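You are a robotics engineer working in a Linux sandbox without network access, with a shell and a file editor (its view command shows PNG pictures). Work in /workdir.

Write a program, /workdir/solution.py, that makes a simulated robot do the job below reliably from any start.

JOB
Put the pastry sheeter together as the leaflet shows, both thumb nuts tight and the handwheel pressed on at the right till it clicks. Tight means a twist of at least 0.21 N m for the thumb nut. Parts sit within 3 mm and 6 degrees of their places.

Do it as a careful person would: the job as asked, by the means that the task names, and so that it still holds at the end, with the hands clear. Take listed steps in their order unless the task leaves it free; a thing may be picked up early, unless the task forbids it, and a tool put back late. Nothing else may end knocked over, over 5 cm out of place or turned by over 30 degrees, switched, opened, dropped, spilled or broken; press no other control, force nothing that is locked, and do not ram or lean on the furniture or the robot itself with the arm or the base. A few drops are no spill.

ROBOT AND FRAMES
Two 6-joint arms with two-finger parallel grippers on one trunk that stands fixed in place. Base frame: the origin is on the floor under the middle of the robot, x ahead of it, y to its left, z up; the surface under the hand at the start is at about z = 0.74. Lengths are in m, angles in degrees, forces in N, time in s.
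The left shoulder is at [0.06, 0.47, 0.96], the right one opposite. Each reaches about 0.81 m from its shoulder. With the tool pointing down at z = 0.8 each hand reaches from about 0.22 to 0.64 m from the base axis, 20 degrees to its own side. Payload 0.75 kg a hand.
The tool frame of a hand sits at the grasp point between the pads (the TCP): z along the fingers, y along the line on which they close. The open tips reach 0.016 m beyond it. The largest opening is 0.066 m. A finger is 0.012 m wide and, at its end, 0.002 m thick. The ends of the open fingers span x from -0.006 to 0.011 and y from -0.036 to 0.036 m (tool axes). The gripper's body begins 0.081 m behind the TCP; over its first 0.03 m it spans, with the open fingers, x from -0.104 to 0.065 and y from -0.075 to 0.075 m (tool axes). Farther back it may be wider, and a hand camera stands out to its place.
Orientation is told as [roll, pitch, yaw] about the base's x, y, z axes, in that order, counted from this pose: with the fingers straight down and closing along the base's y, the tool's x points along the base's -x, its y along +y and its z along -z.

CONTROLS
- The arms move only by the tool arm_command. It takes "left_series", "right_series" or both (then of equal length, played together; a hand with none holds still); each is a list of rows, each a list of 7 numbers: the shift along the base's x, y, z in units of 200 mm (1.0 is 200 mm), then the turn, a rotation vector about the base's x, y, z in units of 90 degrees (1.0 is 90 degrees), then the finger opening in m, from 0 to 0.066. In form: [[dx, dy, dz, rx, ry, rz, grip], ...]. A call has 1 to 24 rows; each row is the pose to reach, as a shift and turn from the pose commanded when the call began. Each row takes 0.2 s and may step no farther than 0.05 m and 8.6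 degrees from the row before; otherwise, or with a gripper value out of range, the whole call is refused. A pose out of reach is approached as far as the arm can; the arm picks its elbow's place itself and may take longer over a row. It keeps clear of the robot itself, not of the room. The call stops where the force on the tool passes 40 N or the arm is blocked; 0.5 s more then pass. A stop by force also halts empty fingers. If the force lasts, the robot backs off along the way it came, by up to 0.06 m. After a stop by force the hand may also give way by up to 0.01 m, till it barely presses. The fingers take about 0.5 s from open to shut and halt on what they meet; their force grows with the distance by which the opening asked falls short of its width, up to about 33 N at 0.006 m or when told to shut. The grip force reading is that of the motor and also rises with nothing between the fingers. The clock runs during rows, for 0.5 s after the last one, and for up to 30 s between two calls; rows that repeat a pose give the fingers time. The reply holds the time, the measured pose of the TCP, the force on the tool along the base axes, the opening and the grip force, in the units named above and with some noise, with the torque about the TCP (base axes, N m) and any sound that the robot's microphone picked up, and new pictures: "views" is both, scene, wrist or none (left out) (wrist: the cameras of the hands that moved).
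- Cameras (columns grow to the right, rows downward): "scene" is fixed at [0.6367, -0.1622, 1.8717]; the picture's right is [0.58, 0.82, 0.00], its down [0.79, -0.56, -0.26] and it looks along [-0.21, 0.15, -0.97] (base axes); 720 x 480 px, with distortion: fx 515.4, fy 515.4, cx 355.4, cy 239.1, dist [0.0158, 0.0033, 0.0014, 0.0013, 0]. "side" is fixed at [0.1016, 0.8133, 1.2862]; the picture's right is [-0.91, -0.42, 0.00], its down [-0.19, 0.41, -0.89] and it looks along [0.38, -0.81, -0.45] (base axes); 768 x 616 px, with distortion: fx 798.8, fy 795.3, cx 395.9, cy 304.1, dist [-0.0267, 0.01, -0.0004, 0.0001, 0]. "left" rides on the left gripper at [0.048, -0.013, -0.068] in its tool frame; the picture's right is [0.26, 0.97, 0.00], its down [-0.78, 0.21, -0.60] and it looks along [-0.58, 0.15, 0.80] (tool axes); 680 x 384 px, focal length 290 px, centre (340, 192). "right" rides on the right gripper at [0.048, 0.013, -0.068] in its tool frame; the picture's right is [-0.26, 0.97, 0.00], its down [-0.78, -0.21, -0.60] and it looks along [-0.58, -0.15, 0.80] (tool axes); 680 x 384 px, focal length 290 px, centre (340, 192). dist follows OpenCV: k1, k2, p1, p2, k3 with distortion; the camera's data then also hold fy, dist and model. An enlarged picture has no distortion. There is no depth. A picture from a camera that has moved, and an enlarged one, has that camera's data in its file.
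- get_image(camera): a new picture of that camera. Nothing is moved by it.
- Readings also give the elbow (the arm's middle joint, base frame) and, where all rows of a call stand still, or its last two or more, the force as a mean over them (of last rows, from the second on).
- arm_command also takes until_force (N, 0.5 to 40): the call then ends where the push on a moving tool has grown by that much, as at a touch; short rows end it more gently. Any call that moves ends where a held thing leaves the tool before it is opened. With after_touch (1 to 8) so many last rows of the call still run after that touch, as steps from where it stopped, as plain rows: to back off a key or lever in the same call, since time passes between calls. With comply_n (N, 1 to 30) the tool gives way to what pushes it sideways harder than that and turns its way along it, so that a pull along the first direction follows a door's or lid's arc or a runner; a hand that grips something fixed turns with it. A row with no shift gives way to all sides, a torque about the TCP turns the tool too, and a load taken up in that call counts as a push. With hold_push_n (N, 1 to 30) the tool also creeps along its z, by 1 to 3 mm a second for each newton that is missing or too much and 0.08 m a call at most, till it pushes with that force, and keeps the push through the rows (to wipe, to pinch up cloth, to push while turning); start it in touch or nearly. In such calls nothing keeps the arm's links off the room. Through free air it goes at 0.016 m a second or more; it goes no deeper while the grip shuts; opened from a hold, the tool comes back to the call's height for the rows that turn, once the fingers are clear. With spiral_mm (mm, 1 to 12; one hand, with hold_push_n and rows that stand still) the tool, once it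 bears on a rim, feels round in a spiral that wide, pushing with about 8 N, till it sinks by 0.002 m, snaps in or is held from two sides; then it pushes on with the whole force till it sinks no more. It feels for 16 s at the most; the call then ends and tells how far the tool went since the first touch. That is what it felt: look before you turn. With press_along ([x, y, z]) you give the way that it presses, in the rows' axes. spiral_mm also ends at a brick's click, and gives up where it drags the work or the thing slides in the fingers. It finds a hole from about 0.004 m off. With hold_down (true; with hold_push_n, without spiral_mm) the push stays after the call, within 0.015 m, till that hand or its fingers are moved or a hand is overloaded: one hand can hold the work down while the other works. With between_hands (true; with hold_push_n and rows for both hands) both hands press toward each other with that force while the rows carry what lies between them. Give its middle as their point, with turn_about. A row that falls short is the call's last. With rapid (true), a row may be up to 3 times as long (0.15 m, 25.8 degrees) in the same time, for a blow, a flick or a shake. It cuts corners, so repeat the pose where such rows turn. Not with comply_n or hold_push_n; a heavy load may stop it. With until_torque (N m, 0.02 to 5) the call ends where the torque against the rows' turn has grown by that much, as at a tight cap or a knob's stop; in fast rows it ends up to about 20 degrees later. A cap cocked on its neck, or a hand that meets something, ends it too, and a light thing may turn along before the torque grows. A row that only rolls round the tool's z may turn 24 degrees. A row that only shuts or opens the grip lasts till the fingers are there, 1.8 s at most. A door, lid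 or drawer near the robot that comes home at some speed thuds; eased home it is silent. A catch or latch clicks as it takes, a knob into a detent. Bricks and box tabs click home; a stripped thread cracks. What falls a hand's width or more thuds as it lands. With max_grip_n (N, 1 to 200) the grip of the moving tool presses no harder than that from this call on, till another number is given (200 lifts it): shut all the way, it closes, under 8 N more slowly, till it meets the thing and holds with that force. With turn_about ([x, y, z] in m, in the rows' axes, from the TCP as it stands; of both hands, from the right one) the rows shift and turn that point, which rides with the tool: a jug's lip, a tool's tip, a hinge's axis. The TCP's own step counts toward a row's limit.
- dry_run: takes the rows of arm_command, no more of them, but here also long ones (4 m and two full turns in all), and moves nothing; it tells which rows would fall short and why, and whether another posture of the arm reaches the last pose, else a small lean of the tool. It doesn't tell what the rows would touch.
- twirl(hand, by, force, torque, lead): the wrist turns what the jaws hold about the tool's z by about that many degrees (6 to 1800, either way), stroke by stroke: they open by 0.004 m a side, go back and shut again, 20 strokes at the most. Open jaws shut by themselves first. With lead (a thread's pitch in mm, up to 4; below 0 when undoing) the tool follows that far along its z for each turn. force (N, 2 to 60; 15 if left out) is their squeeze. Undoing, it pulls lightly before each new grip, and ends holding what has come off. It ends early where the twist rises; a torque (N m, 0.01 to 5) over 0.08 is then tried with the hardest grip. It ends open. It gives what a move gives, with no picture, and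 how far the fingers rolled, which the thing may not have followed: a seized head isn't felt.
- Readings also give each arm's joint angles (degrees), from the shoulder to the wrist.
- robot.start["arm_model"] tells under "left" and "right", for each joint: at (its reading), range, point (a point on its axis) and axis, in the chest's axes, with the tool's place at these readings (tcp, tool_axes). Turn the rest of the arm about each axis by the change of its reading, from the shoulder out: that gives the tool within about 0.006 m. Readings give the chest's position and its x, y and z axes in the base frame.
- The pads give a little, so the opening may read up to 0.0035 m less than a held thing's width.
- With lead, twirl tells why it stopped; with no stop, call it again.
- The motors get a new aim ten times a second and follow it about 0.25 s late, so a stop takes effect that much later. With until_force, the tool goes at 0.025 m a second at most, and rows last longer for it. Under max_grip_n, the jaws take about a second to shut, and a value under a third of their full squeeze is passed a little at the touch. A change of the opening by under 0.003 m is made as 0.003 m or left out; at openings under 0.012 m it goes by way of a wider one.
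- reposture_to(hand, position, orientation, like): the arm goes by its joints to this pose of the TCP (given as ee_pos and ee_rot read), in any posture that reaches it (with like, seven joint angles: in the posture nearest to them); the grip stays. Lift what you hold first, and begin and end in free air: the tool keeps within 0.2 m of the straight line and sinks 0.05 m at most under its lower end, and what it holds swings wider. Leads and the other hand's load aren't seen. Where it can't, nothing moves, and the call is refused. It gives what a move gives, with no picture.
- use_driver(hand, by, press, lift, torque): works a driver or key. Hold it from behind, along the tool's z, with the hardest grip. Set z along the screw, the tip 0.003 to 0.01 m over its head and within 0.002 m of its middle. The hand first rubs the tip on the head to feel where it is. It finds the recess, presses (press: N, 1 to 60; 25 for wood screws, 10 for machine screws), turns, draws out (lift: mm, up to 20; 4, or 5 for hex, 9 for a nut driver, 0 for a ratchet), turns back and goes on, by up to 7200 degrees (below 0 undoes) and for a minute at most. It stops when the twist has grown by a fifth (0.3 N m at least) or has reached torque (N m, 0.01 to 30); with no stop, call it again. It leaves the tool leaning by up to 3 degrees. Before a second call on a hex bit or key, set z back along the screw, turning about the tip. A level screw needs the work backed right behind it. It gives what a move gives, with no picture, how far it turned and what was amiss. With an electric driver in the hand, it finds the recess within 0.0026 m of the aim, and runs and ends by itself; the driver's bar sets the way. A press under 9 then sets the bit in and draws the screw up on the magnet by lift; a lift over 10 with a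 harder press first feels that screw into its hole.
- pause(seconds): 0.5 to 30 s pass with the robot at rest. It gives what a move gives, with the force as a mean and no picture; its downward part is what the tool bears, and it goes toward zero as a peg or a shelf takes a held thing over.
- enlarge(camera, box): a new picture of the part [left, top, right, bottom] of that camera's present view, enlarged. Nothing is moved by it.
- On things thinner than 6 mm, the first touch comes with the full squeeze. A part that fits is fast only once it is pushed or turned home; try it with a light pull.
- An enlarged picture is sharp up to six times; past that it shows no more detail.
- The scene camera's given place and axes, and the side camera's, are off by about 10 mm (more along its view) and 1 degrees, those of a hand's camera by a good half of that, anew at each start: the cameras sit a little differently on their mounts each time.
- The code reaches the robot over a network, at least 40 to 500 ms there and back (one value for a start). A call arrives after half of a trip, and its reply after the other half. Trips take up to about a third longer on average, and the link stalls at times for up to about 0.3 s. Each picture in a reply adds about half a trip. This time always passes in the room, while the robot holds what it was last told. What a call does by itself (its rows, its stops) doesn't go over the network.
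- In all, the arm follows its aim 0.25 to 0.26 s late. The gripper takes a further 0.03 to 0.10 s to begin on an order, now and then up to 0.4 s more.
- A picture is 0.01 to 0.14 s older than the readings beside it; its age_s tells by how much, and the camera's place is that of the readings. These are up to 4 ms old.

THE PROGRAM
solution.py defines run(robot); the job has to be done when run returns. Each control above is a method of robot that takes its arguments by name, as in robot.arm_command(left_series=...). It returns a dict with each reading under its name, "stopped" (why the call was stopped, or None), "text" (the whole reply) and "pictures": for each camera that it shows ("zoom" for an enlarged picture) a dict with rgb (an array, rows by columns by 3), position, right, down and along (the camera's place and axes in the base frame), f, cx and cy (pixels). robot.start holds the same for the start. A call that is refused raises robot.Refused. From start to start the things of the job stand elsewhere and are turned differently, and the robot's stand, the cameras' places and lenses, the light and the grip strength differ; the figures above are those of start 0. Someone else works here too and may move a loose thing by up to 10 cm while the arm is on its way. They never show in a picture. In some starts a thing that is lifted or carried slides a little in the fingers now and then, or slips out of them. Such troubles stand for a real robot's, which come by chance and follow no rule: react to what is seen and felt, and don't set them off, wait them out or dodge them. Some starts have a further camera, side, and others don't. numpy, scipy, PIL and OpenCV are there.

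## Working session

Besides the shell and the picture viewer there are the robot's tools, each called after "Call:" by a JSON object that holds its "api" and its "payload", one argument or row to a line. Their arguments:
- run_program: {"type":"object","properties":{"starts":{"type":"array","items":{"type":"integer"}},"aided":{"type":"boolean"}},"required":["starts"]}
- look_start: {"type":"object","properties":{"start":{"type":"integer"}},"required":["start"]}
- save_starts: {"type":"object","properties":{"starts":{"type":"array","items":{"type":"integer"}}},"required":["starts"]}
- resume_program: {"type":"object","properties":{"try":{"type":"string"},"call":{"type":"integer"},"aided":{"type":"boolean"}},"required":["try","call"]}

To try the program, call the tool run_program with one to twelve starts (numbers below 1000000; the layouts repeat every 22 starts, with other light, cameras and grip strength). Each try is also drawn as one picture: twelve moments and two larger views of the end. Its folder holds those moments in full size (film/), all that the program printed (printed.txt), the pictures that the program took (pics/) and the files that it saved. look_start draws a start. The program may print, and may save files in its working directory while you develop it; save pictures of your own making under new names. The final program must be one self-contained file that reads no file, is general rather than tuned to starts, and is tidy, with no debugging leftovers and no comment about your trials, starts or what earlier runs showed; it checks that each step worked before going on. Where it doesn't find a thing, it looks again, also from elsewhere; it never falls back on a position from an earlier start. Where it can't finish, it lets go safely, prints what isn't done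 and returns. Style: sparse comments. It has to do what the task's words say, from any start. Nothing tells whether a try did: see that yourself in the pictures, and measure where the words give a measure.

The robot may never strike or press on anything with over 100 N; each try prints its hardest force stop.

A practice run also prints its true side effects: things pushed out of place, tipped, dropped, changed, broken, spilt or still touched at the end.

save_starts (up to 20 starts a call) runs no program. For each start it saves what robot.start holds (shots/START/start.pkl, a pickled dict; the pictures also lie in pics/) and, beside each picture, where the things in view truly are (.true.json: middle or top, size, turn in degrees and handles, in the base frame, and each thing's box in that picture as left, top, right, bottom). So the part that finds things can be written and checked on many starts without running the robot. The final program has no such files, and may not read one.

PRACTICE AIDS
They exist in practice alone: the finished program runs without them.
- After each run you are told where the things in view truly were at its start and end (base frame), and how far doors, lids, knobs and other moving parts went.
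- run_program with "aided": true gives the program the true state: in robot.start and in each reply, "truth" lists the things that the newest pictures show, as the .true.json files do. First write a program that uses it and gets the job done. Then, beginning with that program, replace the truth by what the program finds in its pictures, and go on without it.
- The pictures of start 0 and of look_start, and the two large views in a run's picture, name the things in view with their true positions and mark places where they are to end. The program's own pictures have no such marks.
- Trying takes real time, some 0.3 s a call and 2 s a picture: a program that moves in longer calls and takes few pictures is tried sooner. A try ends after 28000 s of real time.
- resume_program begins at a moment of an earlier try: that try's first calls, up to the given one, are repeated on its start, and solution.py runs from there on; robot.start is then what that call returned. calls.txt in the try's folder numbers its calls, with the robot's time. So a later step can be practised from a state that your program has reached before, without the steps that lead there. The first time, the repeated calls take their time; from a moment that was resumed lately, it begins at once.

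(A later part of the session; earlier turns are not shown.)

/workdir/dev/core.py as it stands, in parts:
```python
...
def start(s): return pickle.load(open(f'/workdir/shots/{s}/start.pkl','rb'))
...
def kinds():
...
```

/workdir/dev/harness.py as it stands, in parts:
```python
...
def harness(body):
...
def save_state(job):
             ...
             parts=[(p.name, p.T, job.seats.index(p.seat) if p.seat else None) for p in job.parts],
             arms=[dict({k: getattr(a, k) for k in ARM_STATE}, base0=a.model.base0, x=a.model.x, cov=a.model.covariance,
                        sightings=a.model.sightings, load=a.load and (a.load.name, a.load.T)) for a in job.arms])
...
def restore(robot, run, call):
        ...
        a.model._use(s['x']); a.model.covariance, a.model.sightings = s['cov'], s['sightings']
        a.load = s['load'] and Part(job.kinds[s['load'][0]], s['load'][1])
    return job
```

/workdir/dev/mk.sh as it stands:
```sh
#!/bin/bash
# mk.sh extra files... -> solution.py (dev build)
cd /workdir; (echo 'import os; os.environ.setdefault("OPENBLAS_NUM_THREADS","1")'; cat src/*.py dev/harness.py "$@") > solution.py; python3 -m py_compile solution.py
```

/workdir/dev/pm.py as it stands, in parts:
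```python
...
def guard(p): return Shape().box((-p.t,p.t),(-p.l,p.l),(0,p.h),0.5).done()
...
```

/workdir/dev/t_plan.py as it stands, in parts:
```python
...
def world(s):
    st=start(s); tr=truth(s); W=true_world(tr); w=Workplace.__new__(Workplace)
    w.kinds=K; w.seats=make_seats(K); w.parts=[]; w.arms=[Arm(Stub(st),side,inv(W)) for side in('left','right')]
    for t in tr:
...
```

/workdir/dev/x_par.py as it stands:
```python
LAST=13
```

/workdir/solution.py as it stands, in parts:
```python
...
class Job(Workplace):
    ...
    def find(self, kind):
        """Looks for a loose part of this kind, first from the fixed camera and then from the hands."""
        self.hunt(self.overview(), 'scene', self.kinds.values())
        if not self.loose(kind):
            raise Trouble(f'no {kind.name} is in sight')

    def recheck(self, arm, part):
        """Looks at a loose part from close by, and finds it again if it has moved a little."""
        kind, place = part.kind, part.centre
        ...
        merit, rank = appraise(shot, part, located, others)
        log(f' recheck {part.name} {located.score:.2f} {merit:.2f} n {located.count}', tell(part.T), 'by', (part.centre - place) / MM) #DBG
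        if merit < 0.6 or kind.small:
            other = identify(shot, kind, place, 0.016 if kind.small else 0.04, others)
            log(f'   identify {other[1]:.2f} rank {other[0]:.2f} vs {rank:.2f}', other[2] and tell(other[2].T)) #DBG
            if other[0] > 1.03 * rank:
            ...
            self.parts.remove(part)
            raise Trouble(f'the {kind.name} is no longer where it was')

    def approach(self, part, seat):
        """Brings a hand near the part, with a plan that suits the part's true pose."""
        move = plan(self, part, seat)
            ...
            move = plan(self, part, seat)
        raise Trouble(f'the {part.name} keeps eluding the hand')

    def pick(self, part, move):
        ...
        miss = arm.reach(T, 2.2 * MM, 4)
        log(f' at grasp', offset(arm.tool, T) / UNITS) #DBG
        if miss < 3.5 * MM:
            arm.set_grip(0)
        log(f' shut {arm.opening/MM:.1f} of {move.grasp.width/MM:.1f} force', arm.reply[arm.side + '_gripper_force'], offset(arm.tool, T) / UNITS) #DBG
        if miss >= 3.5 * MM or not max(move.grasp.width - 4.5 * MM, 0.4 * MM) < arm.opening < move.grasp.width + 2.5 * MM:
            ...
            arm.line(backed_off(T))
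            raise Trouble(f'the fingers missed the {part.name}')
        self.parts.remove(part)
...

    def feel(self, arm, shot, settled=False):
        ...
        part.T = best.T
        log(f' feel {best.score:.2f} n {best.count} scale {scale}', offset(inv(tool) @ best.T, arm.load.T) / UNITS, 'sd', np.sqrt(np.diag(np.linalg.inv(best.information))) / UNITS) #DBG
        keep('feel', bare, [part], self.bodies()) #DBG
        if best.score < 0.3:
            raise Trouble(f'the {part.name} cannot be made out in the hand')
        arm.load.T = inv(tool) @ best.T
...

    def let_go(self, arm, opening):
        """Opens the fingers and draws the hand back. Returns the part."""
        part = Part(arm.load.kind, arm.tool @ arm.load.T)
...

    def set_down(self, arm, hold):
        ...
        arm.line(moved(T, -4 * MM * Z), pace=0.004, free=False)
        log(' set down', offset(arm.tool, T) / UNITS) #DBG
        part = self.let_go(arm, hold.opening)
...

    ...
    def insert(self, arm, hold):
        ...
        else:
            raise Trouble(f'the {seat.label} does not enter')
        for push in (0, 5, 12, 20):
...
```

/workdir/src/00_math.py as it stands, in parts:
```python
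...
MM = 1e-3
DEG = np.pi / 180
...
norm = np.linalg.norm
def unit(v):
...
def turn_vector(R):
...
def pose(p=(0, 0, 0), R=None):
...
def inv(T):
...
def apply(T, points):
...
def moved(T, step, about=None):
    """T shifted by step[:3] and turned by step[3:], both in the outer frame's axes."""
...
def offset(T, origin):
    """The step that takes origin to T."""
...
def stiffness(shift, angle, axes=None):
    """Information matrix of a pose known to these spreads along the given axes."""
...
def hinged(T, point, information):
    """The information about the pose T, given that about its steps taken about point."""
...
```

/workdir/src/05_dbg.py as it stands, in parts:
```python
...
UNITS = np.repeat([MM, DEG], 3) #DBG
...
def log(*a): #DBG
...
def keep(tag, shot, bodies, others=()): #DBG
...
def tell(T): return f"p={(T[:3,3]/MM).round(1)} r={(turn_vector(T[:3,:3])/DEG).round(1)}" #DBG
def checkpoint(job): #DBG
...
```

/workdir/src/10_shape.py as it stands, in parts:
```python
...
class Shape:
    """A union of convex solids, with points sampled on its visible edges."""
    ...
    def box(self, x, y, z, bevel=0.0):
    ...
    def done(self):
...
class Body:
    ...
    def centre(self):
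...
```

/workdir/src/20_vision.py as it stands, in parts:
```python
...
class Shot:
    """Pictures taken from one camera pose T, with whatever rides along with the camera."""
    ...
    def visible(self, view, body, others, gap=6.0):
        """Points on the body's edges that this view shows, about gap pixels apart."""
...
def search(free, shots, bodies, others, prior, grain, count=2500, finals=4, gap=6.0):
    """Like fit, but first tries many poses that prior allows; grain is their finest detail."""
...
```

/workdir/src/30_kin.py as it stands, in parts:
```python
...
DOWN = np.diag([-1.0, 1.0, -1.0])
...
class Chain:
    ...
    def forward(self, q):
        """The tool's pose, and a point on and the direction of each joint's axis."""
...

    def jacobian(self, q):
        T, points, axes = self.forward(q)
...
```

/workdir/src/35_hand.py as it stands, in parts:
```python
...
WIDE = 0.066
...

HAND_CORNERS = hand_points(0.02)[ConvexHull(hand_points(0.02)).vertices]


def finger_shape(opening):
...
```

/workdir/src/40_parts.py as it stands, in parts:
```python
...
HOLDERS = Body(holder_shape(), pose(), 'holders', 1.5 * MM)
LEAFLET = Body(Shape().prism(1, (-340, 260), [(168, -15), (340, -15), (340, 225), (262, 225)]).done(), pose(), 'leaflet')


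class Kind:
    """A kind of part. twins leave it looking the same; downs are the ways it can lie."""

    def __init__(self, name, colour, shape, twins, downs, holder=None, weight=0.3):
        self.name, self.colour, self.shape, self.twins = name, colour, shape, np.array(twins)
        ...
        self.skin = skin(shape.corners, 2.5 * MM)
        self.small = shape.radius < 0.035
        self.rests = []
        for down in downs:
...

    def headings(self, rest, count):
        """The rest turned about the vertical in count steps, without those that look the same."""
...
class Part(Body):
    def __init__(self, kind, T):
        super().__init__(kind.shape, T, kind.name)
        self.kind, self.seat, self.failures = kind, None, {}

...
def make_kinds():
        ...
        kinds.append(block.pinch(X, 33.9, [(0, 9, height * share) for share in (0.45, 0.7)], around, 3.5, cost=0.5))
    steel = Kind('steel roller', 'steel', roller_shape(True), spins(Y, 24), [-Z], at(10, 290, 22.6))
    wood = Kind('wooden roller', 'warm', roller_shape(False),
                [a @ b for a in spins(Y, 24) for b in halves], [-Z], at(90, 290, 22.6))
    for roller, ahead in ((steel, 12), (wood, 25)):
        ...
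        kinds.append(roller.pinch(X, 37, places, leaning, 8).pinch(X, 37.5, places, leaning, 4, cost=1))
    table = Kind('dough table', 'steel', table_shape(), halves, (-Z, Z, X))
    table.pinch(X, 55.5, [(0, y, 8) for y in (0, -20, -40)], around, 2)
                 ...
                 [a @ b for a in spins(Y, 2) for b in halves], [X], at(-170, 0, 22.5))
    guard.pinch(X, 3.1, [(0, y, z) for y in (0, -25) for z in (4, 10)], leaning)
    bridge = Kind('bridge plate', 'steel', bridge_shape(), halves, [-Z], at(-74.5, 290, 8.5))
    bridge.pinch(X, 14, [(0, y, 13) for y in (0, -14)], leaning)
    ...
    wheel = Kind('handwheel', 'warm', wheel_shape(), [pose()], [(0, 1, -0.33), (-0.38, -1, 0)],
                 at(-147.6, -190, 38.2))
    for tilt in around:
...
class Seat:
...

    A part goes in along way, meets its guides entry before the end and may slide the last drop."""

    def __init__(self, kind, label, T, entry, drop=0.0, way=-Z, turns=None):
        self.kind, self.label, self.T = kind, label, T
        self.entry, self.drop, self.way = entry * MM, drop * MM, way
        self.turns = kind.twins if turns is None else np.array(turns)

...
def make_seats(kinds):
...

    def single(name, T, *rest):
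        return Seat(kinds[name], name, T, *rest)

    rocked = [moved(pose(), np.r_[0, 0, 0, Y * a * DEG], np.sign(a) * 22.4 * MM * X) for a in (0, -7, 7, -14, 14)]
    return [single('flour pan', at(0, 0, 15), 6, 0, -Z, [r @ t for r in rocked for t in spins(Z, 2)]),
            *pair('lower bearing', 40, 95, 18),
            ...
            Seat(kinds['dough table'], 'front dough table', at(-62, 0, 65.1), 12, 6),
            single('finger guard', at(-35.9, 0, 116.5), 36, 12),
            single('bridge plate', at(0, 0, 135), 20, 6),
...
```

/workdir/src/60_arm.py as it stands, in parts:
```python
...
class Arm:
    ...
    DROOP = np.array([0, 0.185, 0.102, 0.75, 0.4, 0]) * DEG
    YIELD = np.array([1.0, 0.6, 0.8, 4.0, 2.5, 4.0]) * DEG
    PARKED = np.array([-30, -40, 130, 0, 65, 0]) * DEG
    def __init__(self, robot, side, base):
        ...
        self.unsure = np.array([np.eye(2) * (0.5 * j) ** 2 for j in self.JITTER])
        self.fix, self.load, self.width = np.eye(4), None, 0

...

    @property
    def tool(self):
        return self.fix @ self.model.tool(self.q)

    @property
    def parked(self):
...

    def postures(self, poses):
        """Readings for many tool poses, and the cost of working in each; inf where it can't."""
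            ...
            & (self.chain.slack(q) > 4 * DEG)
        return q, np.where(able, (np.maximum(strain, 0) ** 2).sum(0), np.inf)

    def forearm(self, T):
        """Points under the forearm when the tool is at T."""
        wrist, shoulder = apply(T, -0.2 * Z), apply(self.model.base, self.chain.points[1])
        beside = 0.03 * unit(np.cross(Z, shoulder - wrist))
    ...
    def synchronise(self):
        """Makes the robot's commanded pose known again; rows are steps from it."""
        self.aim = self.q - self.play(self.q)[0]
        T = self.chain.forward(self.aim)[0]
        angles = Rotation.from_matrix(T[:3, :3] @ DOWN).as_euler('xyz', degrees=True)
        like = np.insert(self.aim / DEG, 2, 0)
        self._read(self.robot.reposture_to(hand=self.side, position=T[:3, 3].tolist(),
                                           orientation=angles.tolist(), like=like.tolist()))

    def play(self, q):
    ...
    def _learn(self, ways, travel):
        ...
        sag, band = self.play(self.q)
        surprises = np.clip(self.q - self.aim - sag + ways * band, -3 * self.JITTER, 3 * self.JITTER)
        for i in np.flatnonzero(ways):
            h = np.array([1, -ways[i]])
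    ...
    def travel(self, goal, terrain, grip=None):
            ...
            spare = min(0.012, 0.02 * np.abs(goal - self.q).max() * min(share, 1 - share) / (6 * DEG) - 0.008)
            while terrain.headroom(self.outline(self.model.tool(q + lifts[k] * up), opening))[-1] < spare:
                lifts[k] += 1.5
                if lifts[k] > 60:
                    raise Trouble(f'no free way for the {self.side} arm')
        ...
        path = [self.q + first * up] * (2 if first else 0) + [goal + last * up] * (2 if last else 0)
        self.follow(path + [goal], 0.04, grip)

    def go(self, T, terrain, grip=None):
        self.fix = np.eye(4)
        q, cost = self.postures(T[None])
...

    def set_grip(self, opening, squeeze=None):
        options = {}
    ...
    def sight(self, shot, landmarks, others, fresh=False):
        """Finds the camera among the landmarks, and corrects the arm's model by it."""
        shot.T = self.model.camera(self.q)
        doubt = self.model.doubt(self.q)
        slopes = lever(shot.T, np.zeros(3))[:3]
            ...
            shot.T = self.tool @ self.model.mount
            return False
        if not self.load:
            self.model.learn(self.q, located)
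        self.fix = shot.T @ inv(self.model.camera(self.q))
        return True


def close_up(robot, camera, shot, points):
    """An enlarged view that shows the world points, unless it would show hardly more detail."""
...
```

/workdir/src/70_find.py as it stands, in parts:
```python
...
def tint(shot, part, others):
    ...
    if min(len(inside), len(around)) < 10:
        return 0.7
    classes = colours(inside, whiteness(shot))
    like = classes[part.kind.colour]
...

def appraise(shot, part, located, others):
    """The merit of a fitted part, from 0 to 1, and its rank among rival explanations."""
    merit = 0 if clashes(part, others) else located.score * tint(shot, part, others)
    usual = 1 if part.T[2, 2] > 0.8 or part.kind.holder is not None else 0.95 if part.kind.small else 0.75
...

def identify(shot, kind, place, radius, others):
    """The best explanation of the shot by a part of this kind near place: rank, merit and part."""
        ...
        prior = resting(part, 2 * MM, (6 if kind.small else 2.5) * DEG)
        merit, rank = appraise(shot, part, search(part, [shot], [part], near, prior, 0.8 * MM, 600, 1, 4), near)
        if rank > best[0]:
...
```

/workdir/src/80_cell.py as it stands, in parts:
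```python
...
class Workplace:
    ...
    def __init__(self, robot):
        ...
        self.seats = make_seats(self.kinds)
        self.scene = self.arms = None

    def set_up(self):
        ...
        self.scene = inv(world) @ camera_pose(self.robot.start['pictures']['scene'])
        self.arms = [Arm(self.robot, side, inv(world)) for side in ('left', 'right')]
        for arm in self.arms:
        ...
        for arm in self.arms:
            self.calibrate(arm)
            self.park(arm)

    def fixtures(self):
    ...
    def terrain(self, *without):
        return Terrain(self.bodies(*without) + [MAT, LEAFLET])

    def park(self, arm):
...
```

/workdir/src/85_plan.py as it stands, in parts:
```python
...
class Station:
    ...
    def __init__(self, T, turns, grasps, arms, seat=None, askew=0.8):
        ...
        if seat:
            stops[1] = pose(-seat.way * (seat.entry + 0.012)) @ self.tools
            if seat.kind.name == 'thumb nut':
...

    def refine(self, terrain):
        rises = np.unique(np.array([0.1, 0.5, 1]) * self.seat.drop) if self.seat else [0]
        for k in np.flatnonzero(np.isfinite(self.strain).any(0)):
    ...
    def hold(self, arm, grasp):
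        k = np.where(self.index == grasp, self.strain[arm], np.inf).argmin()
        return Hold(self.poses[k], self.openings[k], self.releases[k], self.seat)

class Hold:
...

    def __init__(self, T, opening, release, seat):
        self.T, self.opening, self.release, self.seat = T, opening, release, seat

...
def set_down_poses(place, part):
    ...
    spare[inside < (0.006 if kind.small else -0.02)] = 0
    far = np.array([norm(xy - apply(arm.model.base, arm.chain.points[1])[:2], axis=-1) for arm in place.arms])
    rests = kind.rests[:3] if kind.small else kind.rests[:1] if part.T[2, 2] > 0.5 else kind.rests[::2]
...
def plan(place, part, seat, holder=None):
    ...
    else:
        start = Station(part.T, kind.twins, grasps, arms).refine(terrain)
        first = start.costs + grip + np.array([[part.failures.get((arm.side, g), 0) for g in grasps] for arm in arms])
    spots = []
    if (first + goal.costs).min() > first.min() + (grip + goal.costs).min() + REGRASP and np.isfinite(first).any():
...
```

```bash
cd /workdir; cp -r src /tmp/src_old; python3 - <<'E'
import re
def sub(path, a, b, n=1):
    s=open(path).read(); assert s.count(a)>=1, (path,a); open(path,'w').write(s.replace(a,b) if n==0 else s.replace(a,b,n))
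K='src/30_kin.py'
sub(K,'''    def jacobian(self, q):''','''    def carry(self, qs, points):
        """Where points of the tool's frame are in each of many postures."""
        points = apply(self.tool, points)[None]
        for i in reversed(range(6)):
            R = Rotation.from_rotvec(np.outer(qs[:, i] - self.rest[i], self.axes[i])).as_matrix()
            points = (points - self.points[i]) @ R.transpose(0, 2, 1) + self.points[i]
        return points

    def jacobian(self, q):''')
H='src/35_hand.py'
sub(H,'''HAND_CORNERS = hand_points(0.02)[ConvexHull(hand_points(0.02)).vertices]
''','''HAND_CORNERS = hand_points(0.02)[ConvexHull(hand_points(0.02)).vertices]
OPEN_HAND = np.vstack([hand_points(WIDE)[ConvexHull(hand_points(WIDE)).vertices], hand_points(WIDE)[::37]])
''')
P='src/40_parts.py'
sub(P,'''

class Kind:''','''
TRUNK = Shape().box((-50, 166), (-650, 650), (600, 818)).done()


class Kind:''')
sub(P,"pose(), 'leaflet')\n\nTRUNK","pose(), 'leaflet')\nTRUNK")
sub(P,"holder=None, weight=0.3)","holder=None, weight=0.1)")
sub(P,"kind, None, {}","kind, None, []")
sub(P,"at(10, 290, 22.6))","at(10, 290, 22.6), 1.2)")
sub(P,"at(90, 290, 22.6))","at(90, 290, 22.6), 0.8)")
sub(P,"table_shape(), halves, (-Z, Z, X))","table_shape(), halves, (-Z, Z, X), weight=0.35)")
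sub(P,"at(-74.5, 290, 8.5))","at(-74.5, 290, 8.5), 0.8)")
sub(P,"at(-147.6, -190, 38.2))","at(-147.6, -190, 38.2), 0.4)")
sub(P,'''    guard.pinch(X, 3.1, [(0, y, z) for y in (0, -25) for z in (4, 10)], leaning)
''','''    guard.pinch(X, 3.1, [(0, y, z) for y in (0, -12, -24, -36, -46) for z in (4, 10)], leaning)
    # The hand's camera has to see one end of the guard.
    guard.grasps = [g for g in guard.grasps if apply(inv(g.T), guard.ends - 0.01 * Z)[:, 0].max() < 0.037]
''')
sub(P,'''        self.small = shape.radius < 0.035
''','''        self.small, self.long = shape.radius < 0.035, shape.radius > 0.07
        self.ends = np.outer(SIDES, Y) * shape.high[:, 1].max() * self.long
''')
sub(P,'''    A part goes in along way, meets its guides entry before the end and may slide the last drop."""

    def __init__(self, kind, label, T, entry, drop=0.0, way=-Z, turns=None):
        self.kind, self.label, self.T = kind, label, T
        self.entry, self.drop, self.way = entry * MM, drop * MM, way
''','''    A part goes in along way, meets guides at the distances gates before the end and may slide
    the last drop. lean points to a guide that is taller than the one opposite."""

    def __init__(self, kind, label, T, gates, drop=0.0, way=-Z, turns=None, lean=0 * X):
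        self.kind, self.label, self.T = kind, label, T
        self.gates, self.drop, self.way, self.lean = np.atleast_1d(gates) * MM, drop * MM, way, lean * MM
''')
sub(P,'''    def single(name, T, *rest):
        return Seat(kinds[name], name, T, *rest)''','''    def single(name, T, *rest, **more):
        return Seat(kinds[name], name, T, *rest, **more)''')
sub(P,"at(0, 0, 15), 6, 0, -Z, [r @","at(0, 0, 15), (120, 6), turns=[r @")
sub(P,"at(-35.9, 0, 116.5), 36, 12)","at(-35.9, 0, 116.5), 30, 12, lean=X)")
L='src/85_plan.py'
sub(L,"(seat.entry + 0.012)","(seat.gates[0] + 0.02)")
sub(L,'''    def refine(self, terrain):
''','''    def refine(self, terrain, failures=()):
        for arm, tool in failures:
            alike = np.abs(np.einsum('nij,ij->nj', self.tools[:, :3, 1:3], tool[:3, 1:3])).min(1)
            self.strain[self.arms.index(arm)] += 3 * alike ** 12
''')
sub(L,'''grasps, arms).refine(terrain)
        first = start.costs + grip + np.array([[part.failures.get((arm.side, g), 0) for g in grasps] for arm in arms])
''','''grasps, arms).refine(terrain, part.failures)
        first = start.costs + grip
''')
A='src/60_arm.py'
sub(A,"YIELD = np.array([1.0,","YIELD = np.array([1.4,")
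sub(A,"self.fix, self.load, self.width = np.eye(4), None, 0","self.fix, self.load, self.width, self.adrift = np.eye(4), None, 0, True")
sub(A,'''        return q, np.where(able,''','''        near = able & (apply(inv(self.model.base), poses[:, :3, 3])[:, 0] < 0.34)
        if near.any():
            able[near] = ~self.barred(q[near])
        return q, np.where(able,''')
sub(A,'''    def forearm(self, T):''','''    def barred(self, qs):
        """Which postures the robot refuses for bringing the hand too close to its trunk."""
        points = self.chain.carry(qs, OPEN_HAND)
        return ((points[..., 0] < 0.182) & (points[..., 2] < 0.834)).any(1)

    def forearm(self, T):''')
sub(A,'''        self.aim = self.q - self.play(self.q)[0]
        T = self.chain.forward(self.aim)[0]
        angles = Rotation.from_matrix(T[:3, :3] @ DOWN).as_euler('xyz', degrees=True)
        like = np.insert(self.aim / DEG, 2, 0)
        self._read(self.robot.reposture_to(hand=self.side, position=T[:3, 3].tolist(),
                                           orientation=angles.tolist(), like=like.tolist()))
''','''        aim = self.q - self.play(self.q)[0] + self.sag
        T = self.chain.forward(aim)[0]
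        angles = Rotation.from_matrix(T[:3, :3] @ DOWN).as_euler('xyz', degrees=True)
        try:
            self._read(self.robot.reposture_to(hand=self.side, position=T[:3, 3].tolist(),
                                               orientation=angles.tolist(), like=np.insert(aim / DEG, 2, 0).tolist()))
        except self.robot.Refused:
            return
        self.aim, self.sag, self.adrift = aim, np.zeros(6), False
''')
sub(A,'''        surprises = np.clip(self.q - self.aim - sag + ways * band, -3 * self.JITTER, 3 * self.JITTER)
''','''        surprises = self.q - self.aim - sag + ways * band
        if (np.abs(surprises) > 5 * self.JITTER + band * (ways == 0)).any():
            log('  adrift', surprises / DEG) #DBG
            self.adrift = True
        if np.abs(surprises).max() > 4 * DEG:
            self.synchronise()
            raise Trouble(f'the {self.side} arm fell short')
        surprises = np.clip(surprises, -3 * self.JITTER, 3 * self.JITTER)
''')
sub(A,'''            while terrain.headroom(self.outline(self.model.tool(q + lifts[k] * up), opening))[-1] < spare:
                lifts[k] += 1.5
''','''            while (terrain.headroom(self.outline(self.model.tool(q), opening))[-1] < spare
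                   or share > 0 and self.barred(q[None])[0]):
                q, lifts[k] = q + 1.5 * up, lifts[k] + 1.5
''')
sub(A,'''        self.follow(path + [goal], 0.04, grip)
''','''        self.follow(path + [goal], 0.04, grip)
        if self.adrift:
            self.synchronise()
''')
sub(A,'''    def set_grip(self''','''    def above(self, T, terrain):
        """The tool's pose T, raised until the hand and its load are well clear."""
        return moved(T, Z * max(0.002 - terrain.headroom(self.outline(T, self.opening))[-1], 0))

    def set_grip(self''')
sub(A,'''        """Finds the camera among the landmarks, and corrects the arm's model by it."""
        shot.T = self.model.camera(self.q)
''','''        """Finds the camera among the landmarks and corrects the arm's model; returns the points seen."""
        shot.T = self.tool @ self.model.mount
''')
sub(A,'''            return False
        if not self.load:''','''            return 0
        if not self.load:''')
sub(A,'''        return True


def close_up''','''        return located.count


def close_up''')
C='src/80_cell.py'
sub(C,"self.scene = self.arms = None","self.scene, self.trunk, self.arms = None, None, []")
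sub(C,'''        self.arms = [Arm(''','''        self.trunk = Body(TRUNK, inv(world), 'trunk')
        self.arms = [Arm(''')
sub(C,'''            self.calibrate(arm)
''','''            self.calibrate(arm)
            self.trunk.T = arm.model.base
''')
sub(C,"[MAT, LEAFLET])\n","[MAT, LEAFLET, self.trunk])\n")
sub('dev/harness.py',"        a.load = s['load']","        a.adrift = s.get('adrift', False); job.trunk = Body(TRUNK, a.model.base, 'trunk')\n        a.load = s['load']")
sub('dev/harness.py',"base0=a.model.base0,","adrift=a.adrift, base0=a.model.base0,")
sub('dev/t_plan.py',"w.parts=[];","w.parts=[]; w.trunk=Body(TRUNK,inv(W),'trunk');")
E
sed -n 95,112p src/40_parts.py; cd dev; OMP_NUM_THREADS=1 python3 -c "
from core import *
K=kinds()
for k in K.values(): print(k.name,len(k.grasps),k.long,k.ends[1],k.shape.radius)
for g in K['finger guard'].grasps: print(tell(g.T), np.degrees(np.arccos(-g.T[2,2])).round(), round(g.cost,2))
print(len(OPEN_HAND))
"
```

```text
def wheel_shape():
    s = Shape().lathe((0, 0, 0), Y, [(-7, 35), (-4, 38), (4, 38), (7, 35)])
    s.lathe((0, 0, 0), Y, [(7, 11), (15, 11)], rings=[1])
    s.lathe((31, 0, 0), Y, [(-32, 3.7), (-28, 5.8), (-20, 5.8), (-7, 3.5)], rings=[0])
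    s.ring((0, 7, 0), Y, 29).ring((0, -7, 0), Y, 29).ring((0, -7.1, 0), Y, 11)
    return s.ring((0, 15, 0), Y, 5.95).done()


FRAME = Body(frame_shape(), pose(), 'frame')
MAT = Body(Shape(2).box(MAT_X, MAT_Y, (-15, 0), 2).done(), pose(), 'mat')
HOLDERS = Body(holder_shape(), pose(), 'holders', 1.5 * MM)
LEAFLET = Body(Shape().prism(1, (-340, 260), [(168, -15), (340, -15), (340, 225), (262, 225)]).done(), pose(), 'leaflet')
TRUNK = Shape().box((-50, 166), (-650, 650), (600, 818)).done()


class Kind:
lower bearing 240 False [0. 0. 0.] 0.023930054325053258
gap block 384 False [0. 0. 0.] 0.028542512152927257
top block 384 False [0. 0. 0.] 0.02395798405542503
steel roller 98 True [0.  0.1 0. ] 0.1081138520264633
wooden roller 100 True [0.  0.1 0. ] 0.10007703282971574
dough table 224 True [0.   0.09 0.  ] 0.08959313589779075
flour pan 221 True [0.   0.07 0.  ] 0.07758891673428622
finger guard 30 True [0.   0.08 0.  ] 0.0827333820171761
bridge plate 36 True [0.  0.1 0. ] 0.10152744702788502
thumb nut 102 False [0. 0. 0.] 0.016670932787339766
handwheel 42 False [0. 0. 0.] 0.041908710311819426
p=[ 0.  15.4  9.4] r=[ 90.7 -90.7  52.4] 60.0 0.06
p=[  0.  -15.4   9.4] r=[-90.7 -90.7 -52.4] 60.0 0.06
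p=[ 0.  15.4 15.4] r=[ 90.7 -90.7  52.4] 60.0 0.15
p=[  0.  -15.4  15.4] r=[-90.7 -90.7 -52.4] 60.0 0.15
p=[0.  3.4 9.4] r=[ 90.7 -90.7  52.4] 60.0 0.19
p=[  0.  -27.4   9.4] r=[-90.7 -90.7 -52.4] 60.0 0.19
p=[ 0.   3.4 15.4] r=[ 90.7 -90.7  52.4] 60.0 0.23
p=[ 0.   1.4 19.2] r=[ 100.8 -100.8   41.8] 45.0 0.23
p=[  0.  -27.4  15.4] r=[-90.7 -90.7 -52.4] 60.0 0.23
p=[ 0.  -8.6  9.4] r=[ 90.7 -90.7  52.4] 60.0 0.36
p=[  0.  -10.6  13.2] r=[ 100.8 -100.8   41.8] 45.0 0.36
p=[ 0.  -8.6 15.4] r=[ 90.7 -90.7  52.4] 60.0 0.39
p=[  0.  -10.6  19.2] r=[ 100.8 -100.8   41.8] 45.0 0.39
p=[  0.  -20.6   9.4] r=[ 90.7 -90.7  52.4] 60.0 0.54
p=[  0.  -22.6  13.2] r=[ 100.8 -100.8   41.8] 45.0 0.54
p=[  0.  -25.4  16.4] r=[ 110.4 -110.4   29.6] 30.0 0.54
p=[  0.  -48.4  14.6] r=[-90.7  90.7  52.4] 60.0 0.54
p=[  0.  -20.6  15.4] r=[ 90.7 -90.7  52.4] 60.0 0.56
p=[  0.  -22.6  19.2] r=[ 100.8 -100.8   41.8] 45.0 0.56
p=[  0.  -25.4  22.4] r=[ 110.4 -110.4   29.6] 30.0 0.56
p=[  0.  -32.6  13.2] r=[ 100.8 -100.8   41.8] 45.0 0.69
p=[  0.  -35.4  16.4] r=[ 110.4 -110.4   29.6] 30.0 0.69
p=[  0.  -39.   18.7] r=[ 119.3 -119.3   15.7] 15.0 0.69
p=[  0. -43.  20.] r=[ 127.3 -127.3    0. ] 0.0 0.69
p=[  0.  -55.2  17.4] r=[-100.8  100.8   41.8] 45.0 0.69
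p=[  0.  -58.4  14.6] r=[-90.7  90.7  52.4] 60.0 0.69
p=[  0.  -32.6  19.2] r=[ 100.8 -100.8   41.8] 45.0 0.71
p=[  0.  -35.4  22.4] r=[ 110.4 -110.4   29.6] 30.0 0.71
p=[  0.  -39.   24.7] r=[ 119.3 -119.3   15.7] 15.0 0.71
p=[  0. -43.  26.] r=[ 127.3 -127.3    0. ] 0.0 0.71
108
```

```bash
cd /workdir; cat > src/88_handling.py <<'E'
# ---------------------------------------------------------------- taking and leaving parts

class Handling(Workplace):

    def loose(self, kind):
        return [p for p in self.parts if p.kind is kind and not p.seat]

    def find(self, kind):
        """Looks for a loose part of this kind, first from the fixed camera and then from the hands."""
        self.hunt(self.overview(), 'scene', self.kinds.values())
        for x, y in itertools.product((-0.14, 0.07), (0.36, 0.12, -0.12, -0.36)):
            if not self.missing(kind):
                break
            arm, shot = self.look_at(np.array([x, y, 0]), (0.28, 0.4))
            if shot:
                self.hunt(shot, arm.side, self.kinds.values())
        if not self.loose(kind):
            raise Trouble(f'no {kind.name} is in sight')

    def look_at(self, place, distances, *targets):
        """Brings a free hand's camera to bear on a place. Returns that arm and its shot."""
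        for arm in sorted(self.arms, key=lambda a: norm(a.shoulder - place)):
            views = [] if arm.load else self.viewpoints(arm, place, distances, 0.05)
            if views:
                self.take_turn(arm)
                arm.travel(min(views, key=lambda v: v[1] + 3 * norm(unit(v[2][:3, 3] - place)[:2]))[0], self.terrain(), WIDE)
                return arm, arm.shoot(*targets)
        return None, None

    def recheck(self, arm, part):
        """Looks at a loose part from close by, and finds it again if it has moved a little."""
        kind, place = part.kind, part.centre
        shot = arm.shoot(around(place, min(kind.shape.radius, 0.06) + 0.006))
        others = self.bodies(part)
        located = search(part, [shot], [part], others, resting(part, 3 * MM, 3 * DEG, 2 * MM), 0.8 * MM, 800, 2, 4)
        merit, rank = appraise(shot, part, located, others, 0.75)
        log(f' recheck {part.name} {located.score:.2f} {merit:.2f} n {located.count}', tell(part.T), 'by', (part.centre - place) / MM) #DBG
        if merit < 0.6 or kind.small and place[2] < 0.03:
            other = identify(shot, kind, place, 0.016 if kind.small else 0.04, others, 0.7)
            log(f'   identify {other[1]:.2f} rank {other[0]:.2f} vs {rank:.2f}', other[2] and tell(other[2].T)) #DBG
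            if other[0] > 1.03 * rank:
                merit, part.T = other[1], other[2].T
        keep('recheck', shot, [part], others) #DBG
        if merit < 0.42:
            self.parts.remove(part)
            raise Trouble(f'the {kind.name} is no longer where it was')

    def approach(self, part, seat):
        """Brings a hand near the part, with a plan that suits the part's true pose."""
        move = plan(self, part, seat)
        for _ in range(4):
            self.take_turn(move.arm)
            part.failures.append((move.arm, move.start.T @ move.grasp.T))
            move.arm.go(backed_off(move.start.T @ move.grasp.T), self.terrain(), move.start.opening)
            part.failures.pop()
            self.recheck(move.arm, part)
            T, angle = part.kind.likeness(part.T, move.start.T)
            shift = norm(offset(T @ move.grasp.T, move.start.T @ move.grasp.T)[:3])
            if angle < 12 * DEG and shift < 8 * MM:
                cramped, move.start.opening = room(self.terrain(part), T @ move.grasp.T, move.grasp.width)
                if cramped < 3 or shift < 2 * MM and np.isfinite(cramped):
                    move.start.T = T
                    return move
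            move = plan(self, part, seat)
        raise Trouble(f'the {part.name} keeps eluding the hand')

    def pick(self, part, move):
        arm, T = move.arm, move.start.T @ move.grasp.T
        part.failures.append((arm, T))
        arm.line(moved(T, 0.7 * offset(backed_off(T), T)), moved(T, 1.0 * MM * Z), grip=move.start.opening)
        miss = arm.reach(T, 2.2 * MM, 4)
        log(f' at grasp', offset(arm.tool, T) / UNITS) #DBG
        if miss < 3.5 * MM:
            arm.set_grip(0)
        log(f' shut {arm.opening/MM:.1f} of {move.grasp.width/MM:.1f} force', arm.reply[arm.side + '_gripper_force'], offset(arm.tool, T) / UNITS) #DBG
        if miss >= 3.5 * MM or not arm.spans(move.grasp.width):
            arm.set_grip(max(move.start.opening, min(arm.opening + 6 * MM, WIDE)))
            arm.line(backed_off(T))
            raise Trouble(f'the fingers missed the {part.name}')
        self.parts.remove(part)
        load = inv(arm.tool) @ move.start.T
        load[1, 3] -= (inv(arm.tool) @ T)[1, 3]
        arm.take(Part(part.kind, load), move.grasp.width)
        lifted = arm.above(moved(arm.tool, 0.04 * Z), self.terrain(), 1)
        arm.line(lifted, free=False)
        self.feel(arm, arm.shoot(arm.load_box()))

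    def feel(self, arm, shot, settled=False):
        """Finds how the part sits between the fingers. Returns how far it has shifted."""
        if arm.opening < 0.8 * MM:
            raise Trouble(f'the {arm.load.name} has slipped out')
        tool = shot.T @ inv(arm.model.mount)
        part, bare = Part(arm.load.kind, tool @ arm.load.T), Shot(shot.T, shot.views, shot.riders[:1])
        start, best = part.T, None
        for scale in (0.4, 1, 4, 8)[not settled:]:
            part.T = start
            spread = stiffness(np.array([2.5, 0.7 / scale, 2.5]) * MM * min(scale, 4),
                               np.array([2, 5 * scale, 2]) * DEG, tool[:3, :3])
            prior = hinged(part.T, apply(tool, 0.01 * Z), spread)
            located = search(part, [bare], [part], self.bodies(), prior, 0.7 * MM * scale ** 0.5, int(600 * scale ** 0.8), 2, 4)
            if best is None or located.score > best.score + 0.05:
                best = located
            if best.score > max(0.6, arm.load.score - 0.12):
                break
        part.T = best.T
        log(f' feel {best.score:.2f} n {best.count} scale {scale}', offset(inv(tool) @ best.T, arm.load.T) / UNITS, 'sd', np.sqrt(np.diag(np.linalg.inv(best.information))) / UNITS) #DBG
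        keep('feel', bare, [part], self.bodies()) #DBG
        if best.score < 0.3:
            raise Trouble(f'the {part.name} cannot be made out in the hand')
        arm.load.T, arm.load.score = inv(tool) @ best.T, best.score
        shot.riders = arm.riders()
        return norm(apply(best.T @ inv(start) @ tool, -0.07 * Z) - apply(tool, -0.07 * Z))

    def feel_steady(self, arm, shot):
        if self.feel(arm, shot, True) > 7 * MM:
            raise Trouble(f'the {arm.load.name} has shifted in the fingers')

    def let_go(self, arm, opening):
        """Opens the fingers and draws the hand back. Returns the part."""
        part = Part(arm.load.kind, arm.tool @ arm.load.T)
        here = arm.tool
        arm.line(here, free=False)
        arm.set_grip(opening)
        arm.take(None, 0)
        self.parts.append(part)
        arm.line(backed_off(here), free=False)
        return part

    def set_down(self, arm, hold):
        terrain = self.terrain()
        arm.go(arm.above(moved(hold.T @ inv(arm.load.T), 0.025 * Z), terrain), terrain)
        self.feel_steady(arm, arm.shoot(arm.load_box()))
        T = hold.T @ inv(arm.load.T)
        arm.reach(moved(T, 6 * MM * Z), 1.5 * MM, 2)
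        arm.line(moved(T, -4 * MM * Z), pace=0.004, free=False)
        log(' set down', offset(arm.tool, T) / UNITS) #DBG
        part = self.let_go(arm, hold.opening)
        part.T = pose(part.T[:3, 3] * [1, 1, 0] + hold.T[2, 3] * Z, hold.T[:3, :3])

    def recover(self):
        """Draws the hands up into free air after trouble, and sees what they still hold."""
        for arm in self.arms:
            arm.adrift = True
            if arm.load and not arm.spans(arm.width):
                arm.set_grip(0)
                if arm.opening < 0.8 * MM:
                    arm.take(None, 0)
                arm.width = arm.opening + 0.8 * MM
            if not arm.parked:
                clear = arm.above(arm.tool, self.terrain(), 2)
                if clear[2, 3] > arm.tool[2, 3]:
                    arm.line(clear, free=False)
            if arm.load:
                self.feel(arm, arm.shoot(arm.load_box()), True)


E
cat > src/90_job.py <<'E'
# ---------------------------------------------------------------- the job

class Fitting:
    """A held part on its way into its seat; heights are distances still to go."""

    def __init__(self, arm, hold):
        self.arm, self.hold, self.seat = arm, hold, hold.seat

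    def tool(self, height, lean=0.0):
        return pose(self.seat.lean * lean - self.seat.way * height) @ self.hold.T @ inv(self.arm.load.T)

    def height(self):
        ends = self.seat.kind.ends
        return ((apply(self.hold.T, ends) - apply(self.arm.tool @ self.arm.load.T, ends)) @ self.seat.way).max()

    def error(self): #DBG
        return offset(self.arm.tool @ self.arm.load.T, self.hold.T) / UNITS #DBG

    def poise(self, height, lean):
        """Stops short of a gate, with the arm's heading right; the other joints move on the way in."""
        for _ in range(3):
            path = self.arm.trace([self.tool(height, lean)])
            self.arm.follow(path, 0.011)
            log('  above', self.error()) #DBG
            if abs(self.arm.q[0] - path[-1][0]) < 0.07 * DEG:
                break


class Job(Handling):

    def filled(self, seat):
        return any(p.seat is seat for p in self.parts)

    def align(self, arm, seat, thorough=False):
        """Measures the held part and the sheeter in one shot, or the sheeter from aside if it is hidden."""
        shot = arm.shoot(np.vstack([arm.load_box(), arm.load_box() + seat.way * 0.03]))
        self.feel_steady(arm, shot)
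        if arm.sight(shot, [FRAME], self.bodies()) > 150 or not thorough:
            return
        here, terrain, vantages = arm.tool, self.terrain(), []
        for step in itertools.product((-0.06, 0, 0.06), (-0.08, 0, 0.08), [0.025]):
            T = moved(here, np.array(step))
            if arm.postures(T[None])[1][0] < 4 and terrain.clearance(arm.outline(moved(T, -0.02 * Z), arm.opening)) == 4:
                aside = Shot(T @ arm.model.mount, shot.views[:1], shot.riders)
                vantages.append((len(aside.visible(shot.views[0], FRAME, self.bodies())[0]), T))
        if vantages:
            arm.line(moved(here, 0.012 * Z), max(vantages, key=lambda v: v[0])[1], pace=0.02)
            arm.sight(arm.shoot(FRAME.shape.vertices), [FRAME], self.bodies())
            arm.line(moved(here, 0.012 * Z), pace=0.02)

    def enter(self, fitting, gate):
        """Tries the part against the guides, lightly, until it slips in between them."""
        arm, seat = fitting.arm, fitting.seat
        inside = max(gate - 7 * MM, fitting.hold.release - 3 * MM)
        fresh = fitting.height() < gate + 0.05
        for attempt in range(10):
            fitting.poise(gate + 6 * MM + 5 * norm(seat.lean), -2)
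            if not fresh:
                self.align(arm, seat)
                if norm(np.cross(offset(fitting.tool(0, -2), arm.tool)[:3], seat.way)) > 1.2 * MM:
                    fitting.poise(gate + 6 * MM + 5 * norm(seat.lean), -2)
            ramp = [fitting.tool(gate + 5 * MM, -2), fitting.tool(gate + 1.5 * MM, 1.2)] if seat.lean.any() else []
            arm.line(*ramp, fitting.tool(inside, 0.8), pace=0.004, free=False)
            log('  peck ', fitting.error()) #DBG
            if seat.kind.long:
                self.feel(arm, arm.shoot(arm.load_box()), True)
            if fitting.height() < gate - 2.5 * MM:
                return
            if norm(offset(fitting.tool(0), fitting.hold.tool)[3:]) > 8 * DEG:
                raise Trouble(f'the {seat.label} has turned in the fingers')
            arm.line(moved(arm.tool, -0.008 * seat.way), fitting.tool(gate + 0.012 + 5 * norm(seat.lean), -2))
            fresh = attempt % 3 != 1
        raise Trouble(f'the {seat.label} does not enter')

    def insert(self, arm, hold):
        seat, fitting, terrain = hold.seat, Fitting(arm, hold), self.terrain()
        arm.go(arm.above(fitting.tool(seat.gates[0] + 0.014), terrain), terrain)
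        self.align(arm, seat, True)
        for gate in seat.gates:
            self.enter(fitting, gate)
        if seat.label in STOP_AT: raise Halt() #DBG
        for push in (0, 5, 12, 20):
            arm.line(fitting.tool(hold.release - push * MM), pace=0.008, free=False)
            log('  down ', push, fitting.error()) #DBG
            if fitting.height() < hold.release + 2 * MM:
                break
        if fitting.height() > hold.release + 6 * MM:
            raise Trouble(f'the {seat.label} sticks on the way in')
        part = self.let_go(arm, hold.opening)
        part.T = seat.kind.likeness(seat.T, part.T)[0]
        self.inspect(arm, part, seat)

    def measure(self, arm, shot, part, seat):
        """Fits a part that was left at its seat. Returns the score and whether it sits right."""
        others, home = self.bodies(part), seat.kind.likeness(seat.T, part.T)[0]
        arm.sight(shot, [FRAME], self.bodies())
        best = None
        for scale in (1, 3):
            part.T = home
            prior = stiffness((1 + 2 * np.abs(seat.way)) * MM * scale, 2 * DEG * scale)
            located = search(part, [shot], [part], others, prior, 0.7 * MM * scale ** 0.5, 600 * scale, 2, 4)
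            if best is None or located.score > best.score + 0.05:
                best = located
            if best.score > 0.65:
                break
        part.T = best.T
        shift, angle = norm(part.centre - apply(home, part.shape.centre)), part.kind.slant(part.T, home)
        log(f' inspect {seat.label} {best.score:.2f} n {best.count}', offset(part.T, home) / UNITS, 'sd', np.sqrt(np.diag(np.linalg.inv(best.information))) / UNITS) #DBG
        keep('inspect', shot, [part], others) #DBG
        return best.score, best.score > 0.45 and shift < 2.2 * MM and angle < 3.5 * DEG

    def inspect(self, arm, part, seat):
        """Counts the part as fitted if it is seen to sit right, if need be from a second place."""
        outline = apply(seat.T, part.shape.vertices)
        score, right = self.measure(arm, arm.shoot(outline), part, seat)
        if not right:
            arm, shot = self.look_at(outline.mean(0), (0.17, 0.26), outline)
            if shot:
                score, right = self.measure(arm, shot, part, seat)
        if right:
            part.seat = seat
            return
        if score < 0.45:
            self.parts.remove(part)
        raise Trouble(f'the {seat.label} does not sit right')

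    def advance(self, seat):
        arm = next((a for a in self.arms if a.load), None)
        if arm is None:
            if self.missing(seat.kind):
                self.find(seat.kind)
            part = min(self.loose(seat.kind), key=lambda p: (norm(p.centre[:2] - seat.T[:2, 3]) > 0.04, -p.centre[1]))
            move = self.approach(part, seat)
            self.pick(part, move)
            arm = move.arm
        move = plan(self, arm.load, seat, arm)
        (self.insert if move.end.seat else self.set_down)(arm, move.end)

    def assemble(self, which=range(16)):
        for seat in [self.seats[i] for i in which]:
            troubles, upset = [], False
            for _ in range(20):
                if self.filled(seat) or len(troubles) > 8:
                    break
                log('==', seat.label) #DBG
                try:
                    if upset:
                        upset = False
                        self.recover()
                    upset = True
                    self.advance(seat)
                    upset = False
                except Trouble as trouble:
                    log('TROUBLE', trouble) #DBG
                    troubles.append(trouble)
                checkpoint(self) #DBG
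            if not self.filled(seat):
                raise troubles[-1] if troubles else Trouble(f'the {seat.label} gets no nearer to its place')
E
python3 - <<'E'
def sub(path, a, b, n=1):
    s=open(path).read(); assert s.count(a)>=1, (path,a); open(path,'w').write(s.replace(a,b) if n==0 else s.replace(a,b,n))
open('/workdir/dev/ed.py','w').write('''def sub(path, a, b, n=1):
    import glob
    path = glob.glob('/workdir/src/'+path+'*')[0] if path[0].isdigit() else path
    s=open(path).read(); assert s.count(a)>=1, (path,a); open(path,'w').write(s.replace(a,b) if n==0 else s.replace(a,b,n))
''')
A='src/60_arm.py'
sub(A,'''    def above(self, T, terrain):
        """The tool's pose T, raised until the hand and its load are well clear."""
        return moved(T, Z * max(0.002 - terrain.headroom(self.outline(T, self.opening))[-1], 0))
''','''    def above(self, T, terrain, margin=-1):
        """The tool's pose T, raised until the hand and its load are clear by that margin."""
        return moved(T, Z * max(0.002 - terrain.headroom(self.outline(T, self.opening))[margin], 0))

    def spans(self, width):
        return max(width - 4.5 * MM, 0.8 * MM) < self.opening < width + 2.5 * MM
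''')
sub(A,'''    def postures(self''','''    @property
    def shoulder(self):
        return apply(self.model.base, self.chain.points[1])

    def postures(self''')
sub(A,"wrist, shoulder = apply(T, -0.2 * Z), apply(self.model.base, self.chain.points[1])","wrist, shoulder = apply(T, -0.2 * Z), self.shoulder")
L='src/85_plan.py'
sub(L,"apply(arm.model.base, arm.chain.points[1])[:2]","arm.shoulder[:2]")
sub(L,"Hold(self.poses[k], self","Hold(self.poses[k], self.tools[k], self")
sub(L,'''T, opening, release, seat):
        self.T, self.opening, self.release, self.seat = T, opening, release, seat''','''T, tool, opening, release, seat):
        self.T, self.tool, self.opening, self.release, self.seat = T, tool, opening, release, seat''')
P='src/40_parts.py'
sub(P,"self.kind, self.seat, self.failures = kind, None, []","self.kind, self.seat, self.failures, self.score = kind, None, [], 0")
sub(P,'''    def headings(self''','''    def slant(self, A, B):
        """The angle between two poses, leaving out a round part's turn about its axis."""
        if len(self.twins) < 24:
            return self.likeness(A, B)[1]
        axis = unit(turn_vector(self.twins[2, :3, :3]))
        return np.arcsin(min(norm(np.cross(A[:3, :3] @ axis, B[:3, :3] @ axis)), 1))

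    def headings(self''')
F='src/70_find.py'
sub(F,'''def appraise(shot, part, located, others):
    """The merit of a fitted part, from 0 to 1, and its rank among rival explanations."""
    merit = 0 if clashes(part, others) else located.score * tint(shot, part, others)''','''def appraise(shot, part, located, others, trust=0.0):
    """The merit of a fitted part, from 0 to 1, and its rank among rival explanations.

    The colour of a part that is expected there counts at least trust."""
    merit = 0 if clashes(part, others) else located.score * max(tint(shot, part, others), trust)''')
sub(F,"def identify(shot, kind, place, radius, others):","def identify(shot, kind, place, radius, others, trust=0.0):")
sub(F,"600, 1, 4), near)","600, 1, 4), near, trust)")
open('src/05_dbg.py','a').write('''STOP_AT = () #DBG
class Halt(Exception): pass #DBG
''')
E
cat > dev/x_go.py <<'E'
@harness
def run(robot):
    job = Job(robot)
    job.set_up()
    job.hunt(job.overview(), 'scene', job.kinds.values())
    checkpoint(job)
    try: job.assemble(WHICH)
    except Halt: checkpoint(job)
E
cat > dev/x_res.py <<'E'
@harness
def run(robot):
    job = restore(robot, RUN, CALL)
    try: job.assemble(WHICH)
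    except Halt: checkpoint(job)
E
cd dev; export OMP_NUM_THREADS=1; (timeout 550 python3 t_plan.py 0 1 2 3 4 5 6 7 8 9 10 > o1.txt 2>&1 & timeout 550 python3 t_plan.py 11 12 13 14 15 16 17 18 19 20 21 > o2.txt 2>&1; wait); cat o1.txt o2.txt
```

```text
0 R8/20 L1/45 LR9/30 L1/33 L1/30 LR8/15 L1/33 L1/30 LR8/15 R6/20 R2/0 R2/30 L3/60 R2/40 R1/20 R3/45 22s
1 RL27/33 LL12/45 LR10/45 L1/33 L1/45 LR9/45 L1/33 L1/30 R6/30 RL23/65 R3/30 L1/45 L2/45 RL8/20 RR12/40 R3/45 29s
2 R10/20 L1/45 LR9/30 L1/47 L1/30 R2/45 L1/41 L1/30 LR8/15 R8/65 R2/10 L2/45 L3/60 R2/50 R1/30 R3/45 18s
3 R2/7 R2/45 LR9/30 L4/47 L1/60 R1/15 L4/47 L2/60 R1/15 R3/10 R2/0 R1/0 LR7/30 R1/30 R0/10 R3/45 15s
4 R1/7 LR10/45 LR9/30 LR8/21 LR8/15 R1/15 L3/52 R1/15 R0/0 R3/10 R2/0 R1/0 R1/45 R1/20 R1/20 R7/45 26s
5 R7/20 L1/45 LR9/30 L1/33 L1/30 LR8/15 L1/33 L1/15 LR8/15 R8/65 R3/40 L2/30 L1/30 R1/40 R1/20 R3/45 23s
6 R5/17 LL10/30 LR9/30 L1/33 L1/15 R3/45 L0/21 L1/15 R1/15 R5/20 R2/0 R1/30 L1/30 R1/40 R1/20 R3/45 23s
7 R2/7 L1/45 R1/30 L1/47 L2/60 LR8/0 L1/33 L2/30 R1/15 R3/10 R2/0 R1/0 L1/45 R1/30 R1/30 R3/45 19s
8 R16/33 LL18/30 R3/45 L1/47 L1/30 LR8/30 L1/41 L1/30 R1/30 R8/65 R2/10 L2/45 L2/60 R2/50 R1/30 R3/45 19s
9 RLL31/33 LL12/30 LR9/30 L1/33 L1/30 LR8/30 L1/33 L1/15 LR10/30 R10/65 RR12/10 L2/45 L1/45 R2/50 R1/30 R3/45 38s
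10 RL13/15 L7/15 LR9/30 L0/15 L1/45 L4/45 L0/21 L2/45 R3/30 R9/65 R4/40 L1/0 L0/30 R3/50 R1/30 R3/45 19s
11 R9/20 L2/45 LR9/30 L1/47 L1/30 R1/30 L1/41 L2/30 LR8/15 R8/65 R2/10 L2/45 L2/45 R2/50 R1/20 R3/45 18s
12 R1/7 LR9/45 LR9/15 LR7/0 LR8/15 R1/15 L4/52 R1/15 R0/0 R2/10 R3/20 R1/0 R1/45 R1/10 R0/10 R8/45 26s
13 R11/20 L1/45 L4/45 L0/21 L1/15 L4/45 L0/21 L1/15 L5/45 R7/65 R2/10 L1/30 L0/30 R2/50 R2/40 R3/45 14s
14 R2/0 LR9/45 LR10/30 LR10/0 LR8/30 R1/15 LR13/15 LR9/15 R3/30 R2/0 R2/0 R1/0 R2/45 R1/30 FAIL R5/45 24s
15 R2/7 L1/45 R2/15 L3/47 L3/45 LR7/0 L1/41 LL12/30 LR8/15 R4/20 R2/0 R1/0 L2/45 R1/30 R1/20 R3/45 22s
16 R10/20 LL12/15 L3/45 L0/15 L0/0 R4/15 L0/15 L3/15 L3/45 R8/65 R2/10 L1/0 L0/15 R2/50 R1/30 R3/45 19s
17 R5/17 LL10/45 LR9/30 L1/33 L1/30 R2/0 L1/33 L1/30 R1/0 R4/20 R2/0 R1/30 L2/45 R1/40 R4/40 R3/45 19s
18 FAIL L1/45 LR10/30 L2/47 LL10/45 R1/30 L4/45 L2/30 R2/15 R7/65 R2/10 R3/45 LR11/45 R4/60 R1/30 R3/45 16s
19 R7/20 L3/45 R7/60 L6/47 LL10/60 LR8/15 L5/47 L4/45 LR8/15 RR17/65 R2/0 R2/30 LR8/45 R1/40 R1/20 R3/45 18s
20 R2/0 LR9/45 LR9/30 FAIL R2/30 R0/0 L10/52 R3/45 LR8/0 R2/10 R2/10 R1/0 LR8/30 R1/40 R1/30 R3/45 20s
21 R3/7 L6/45 R2/30 LRR20/15 L3/60 R0/15 L5/52 L3/60 R1/15 R4/20 R2/40 R1/30 LR7/30 R1/30 R1/20 R3/45 18s
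```

```bash
cd /workdir; echo "WHICH=[11,12,13]; STOP_AT=('left thumb nut',)" > dev/x_par.py; dev/mk.sh dev/x_par.py dev/x_go.py
```

```text
(no output)
```

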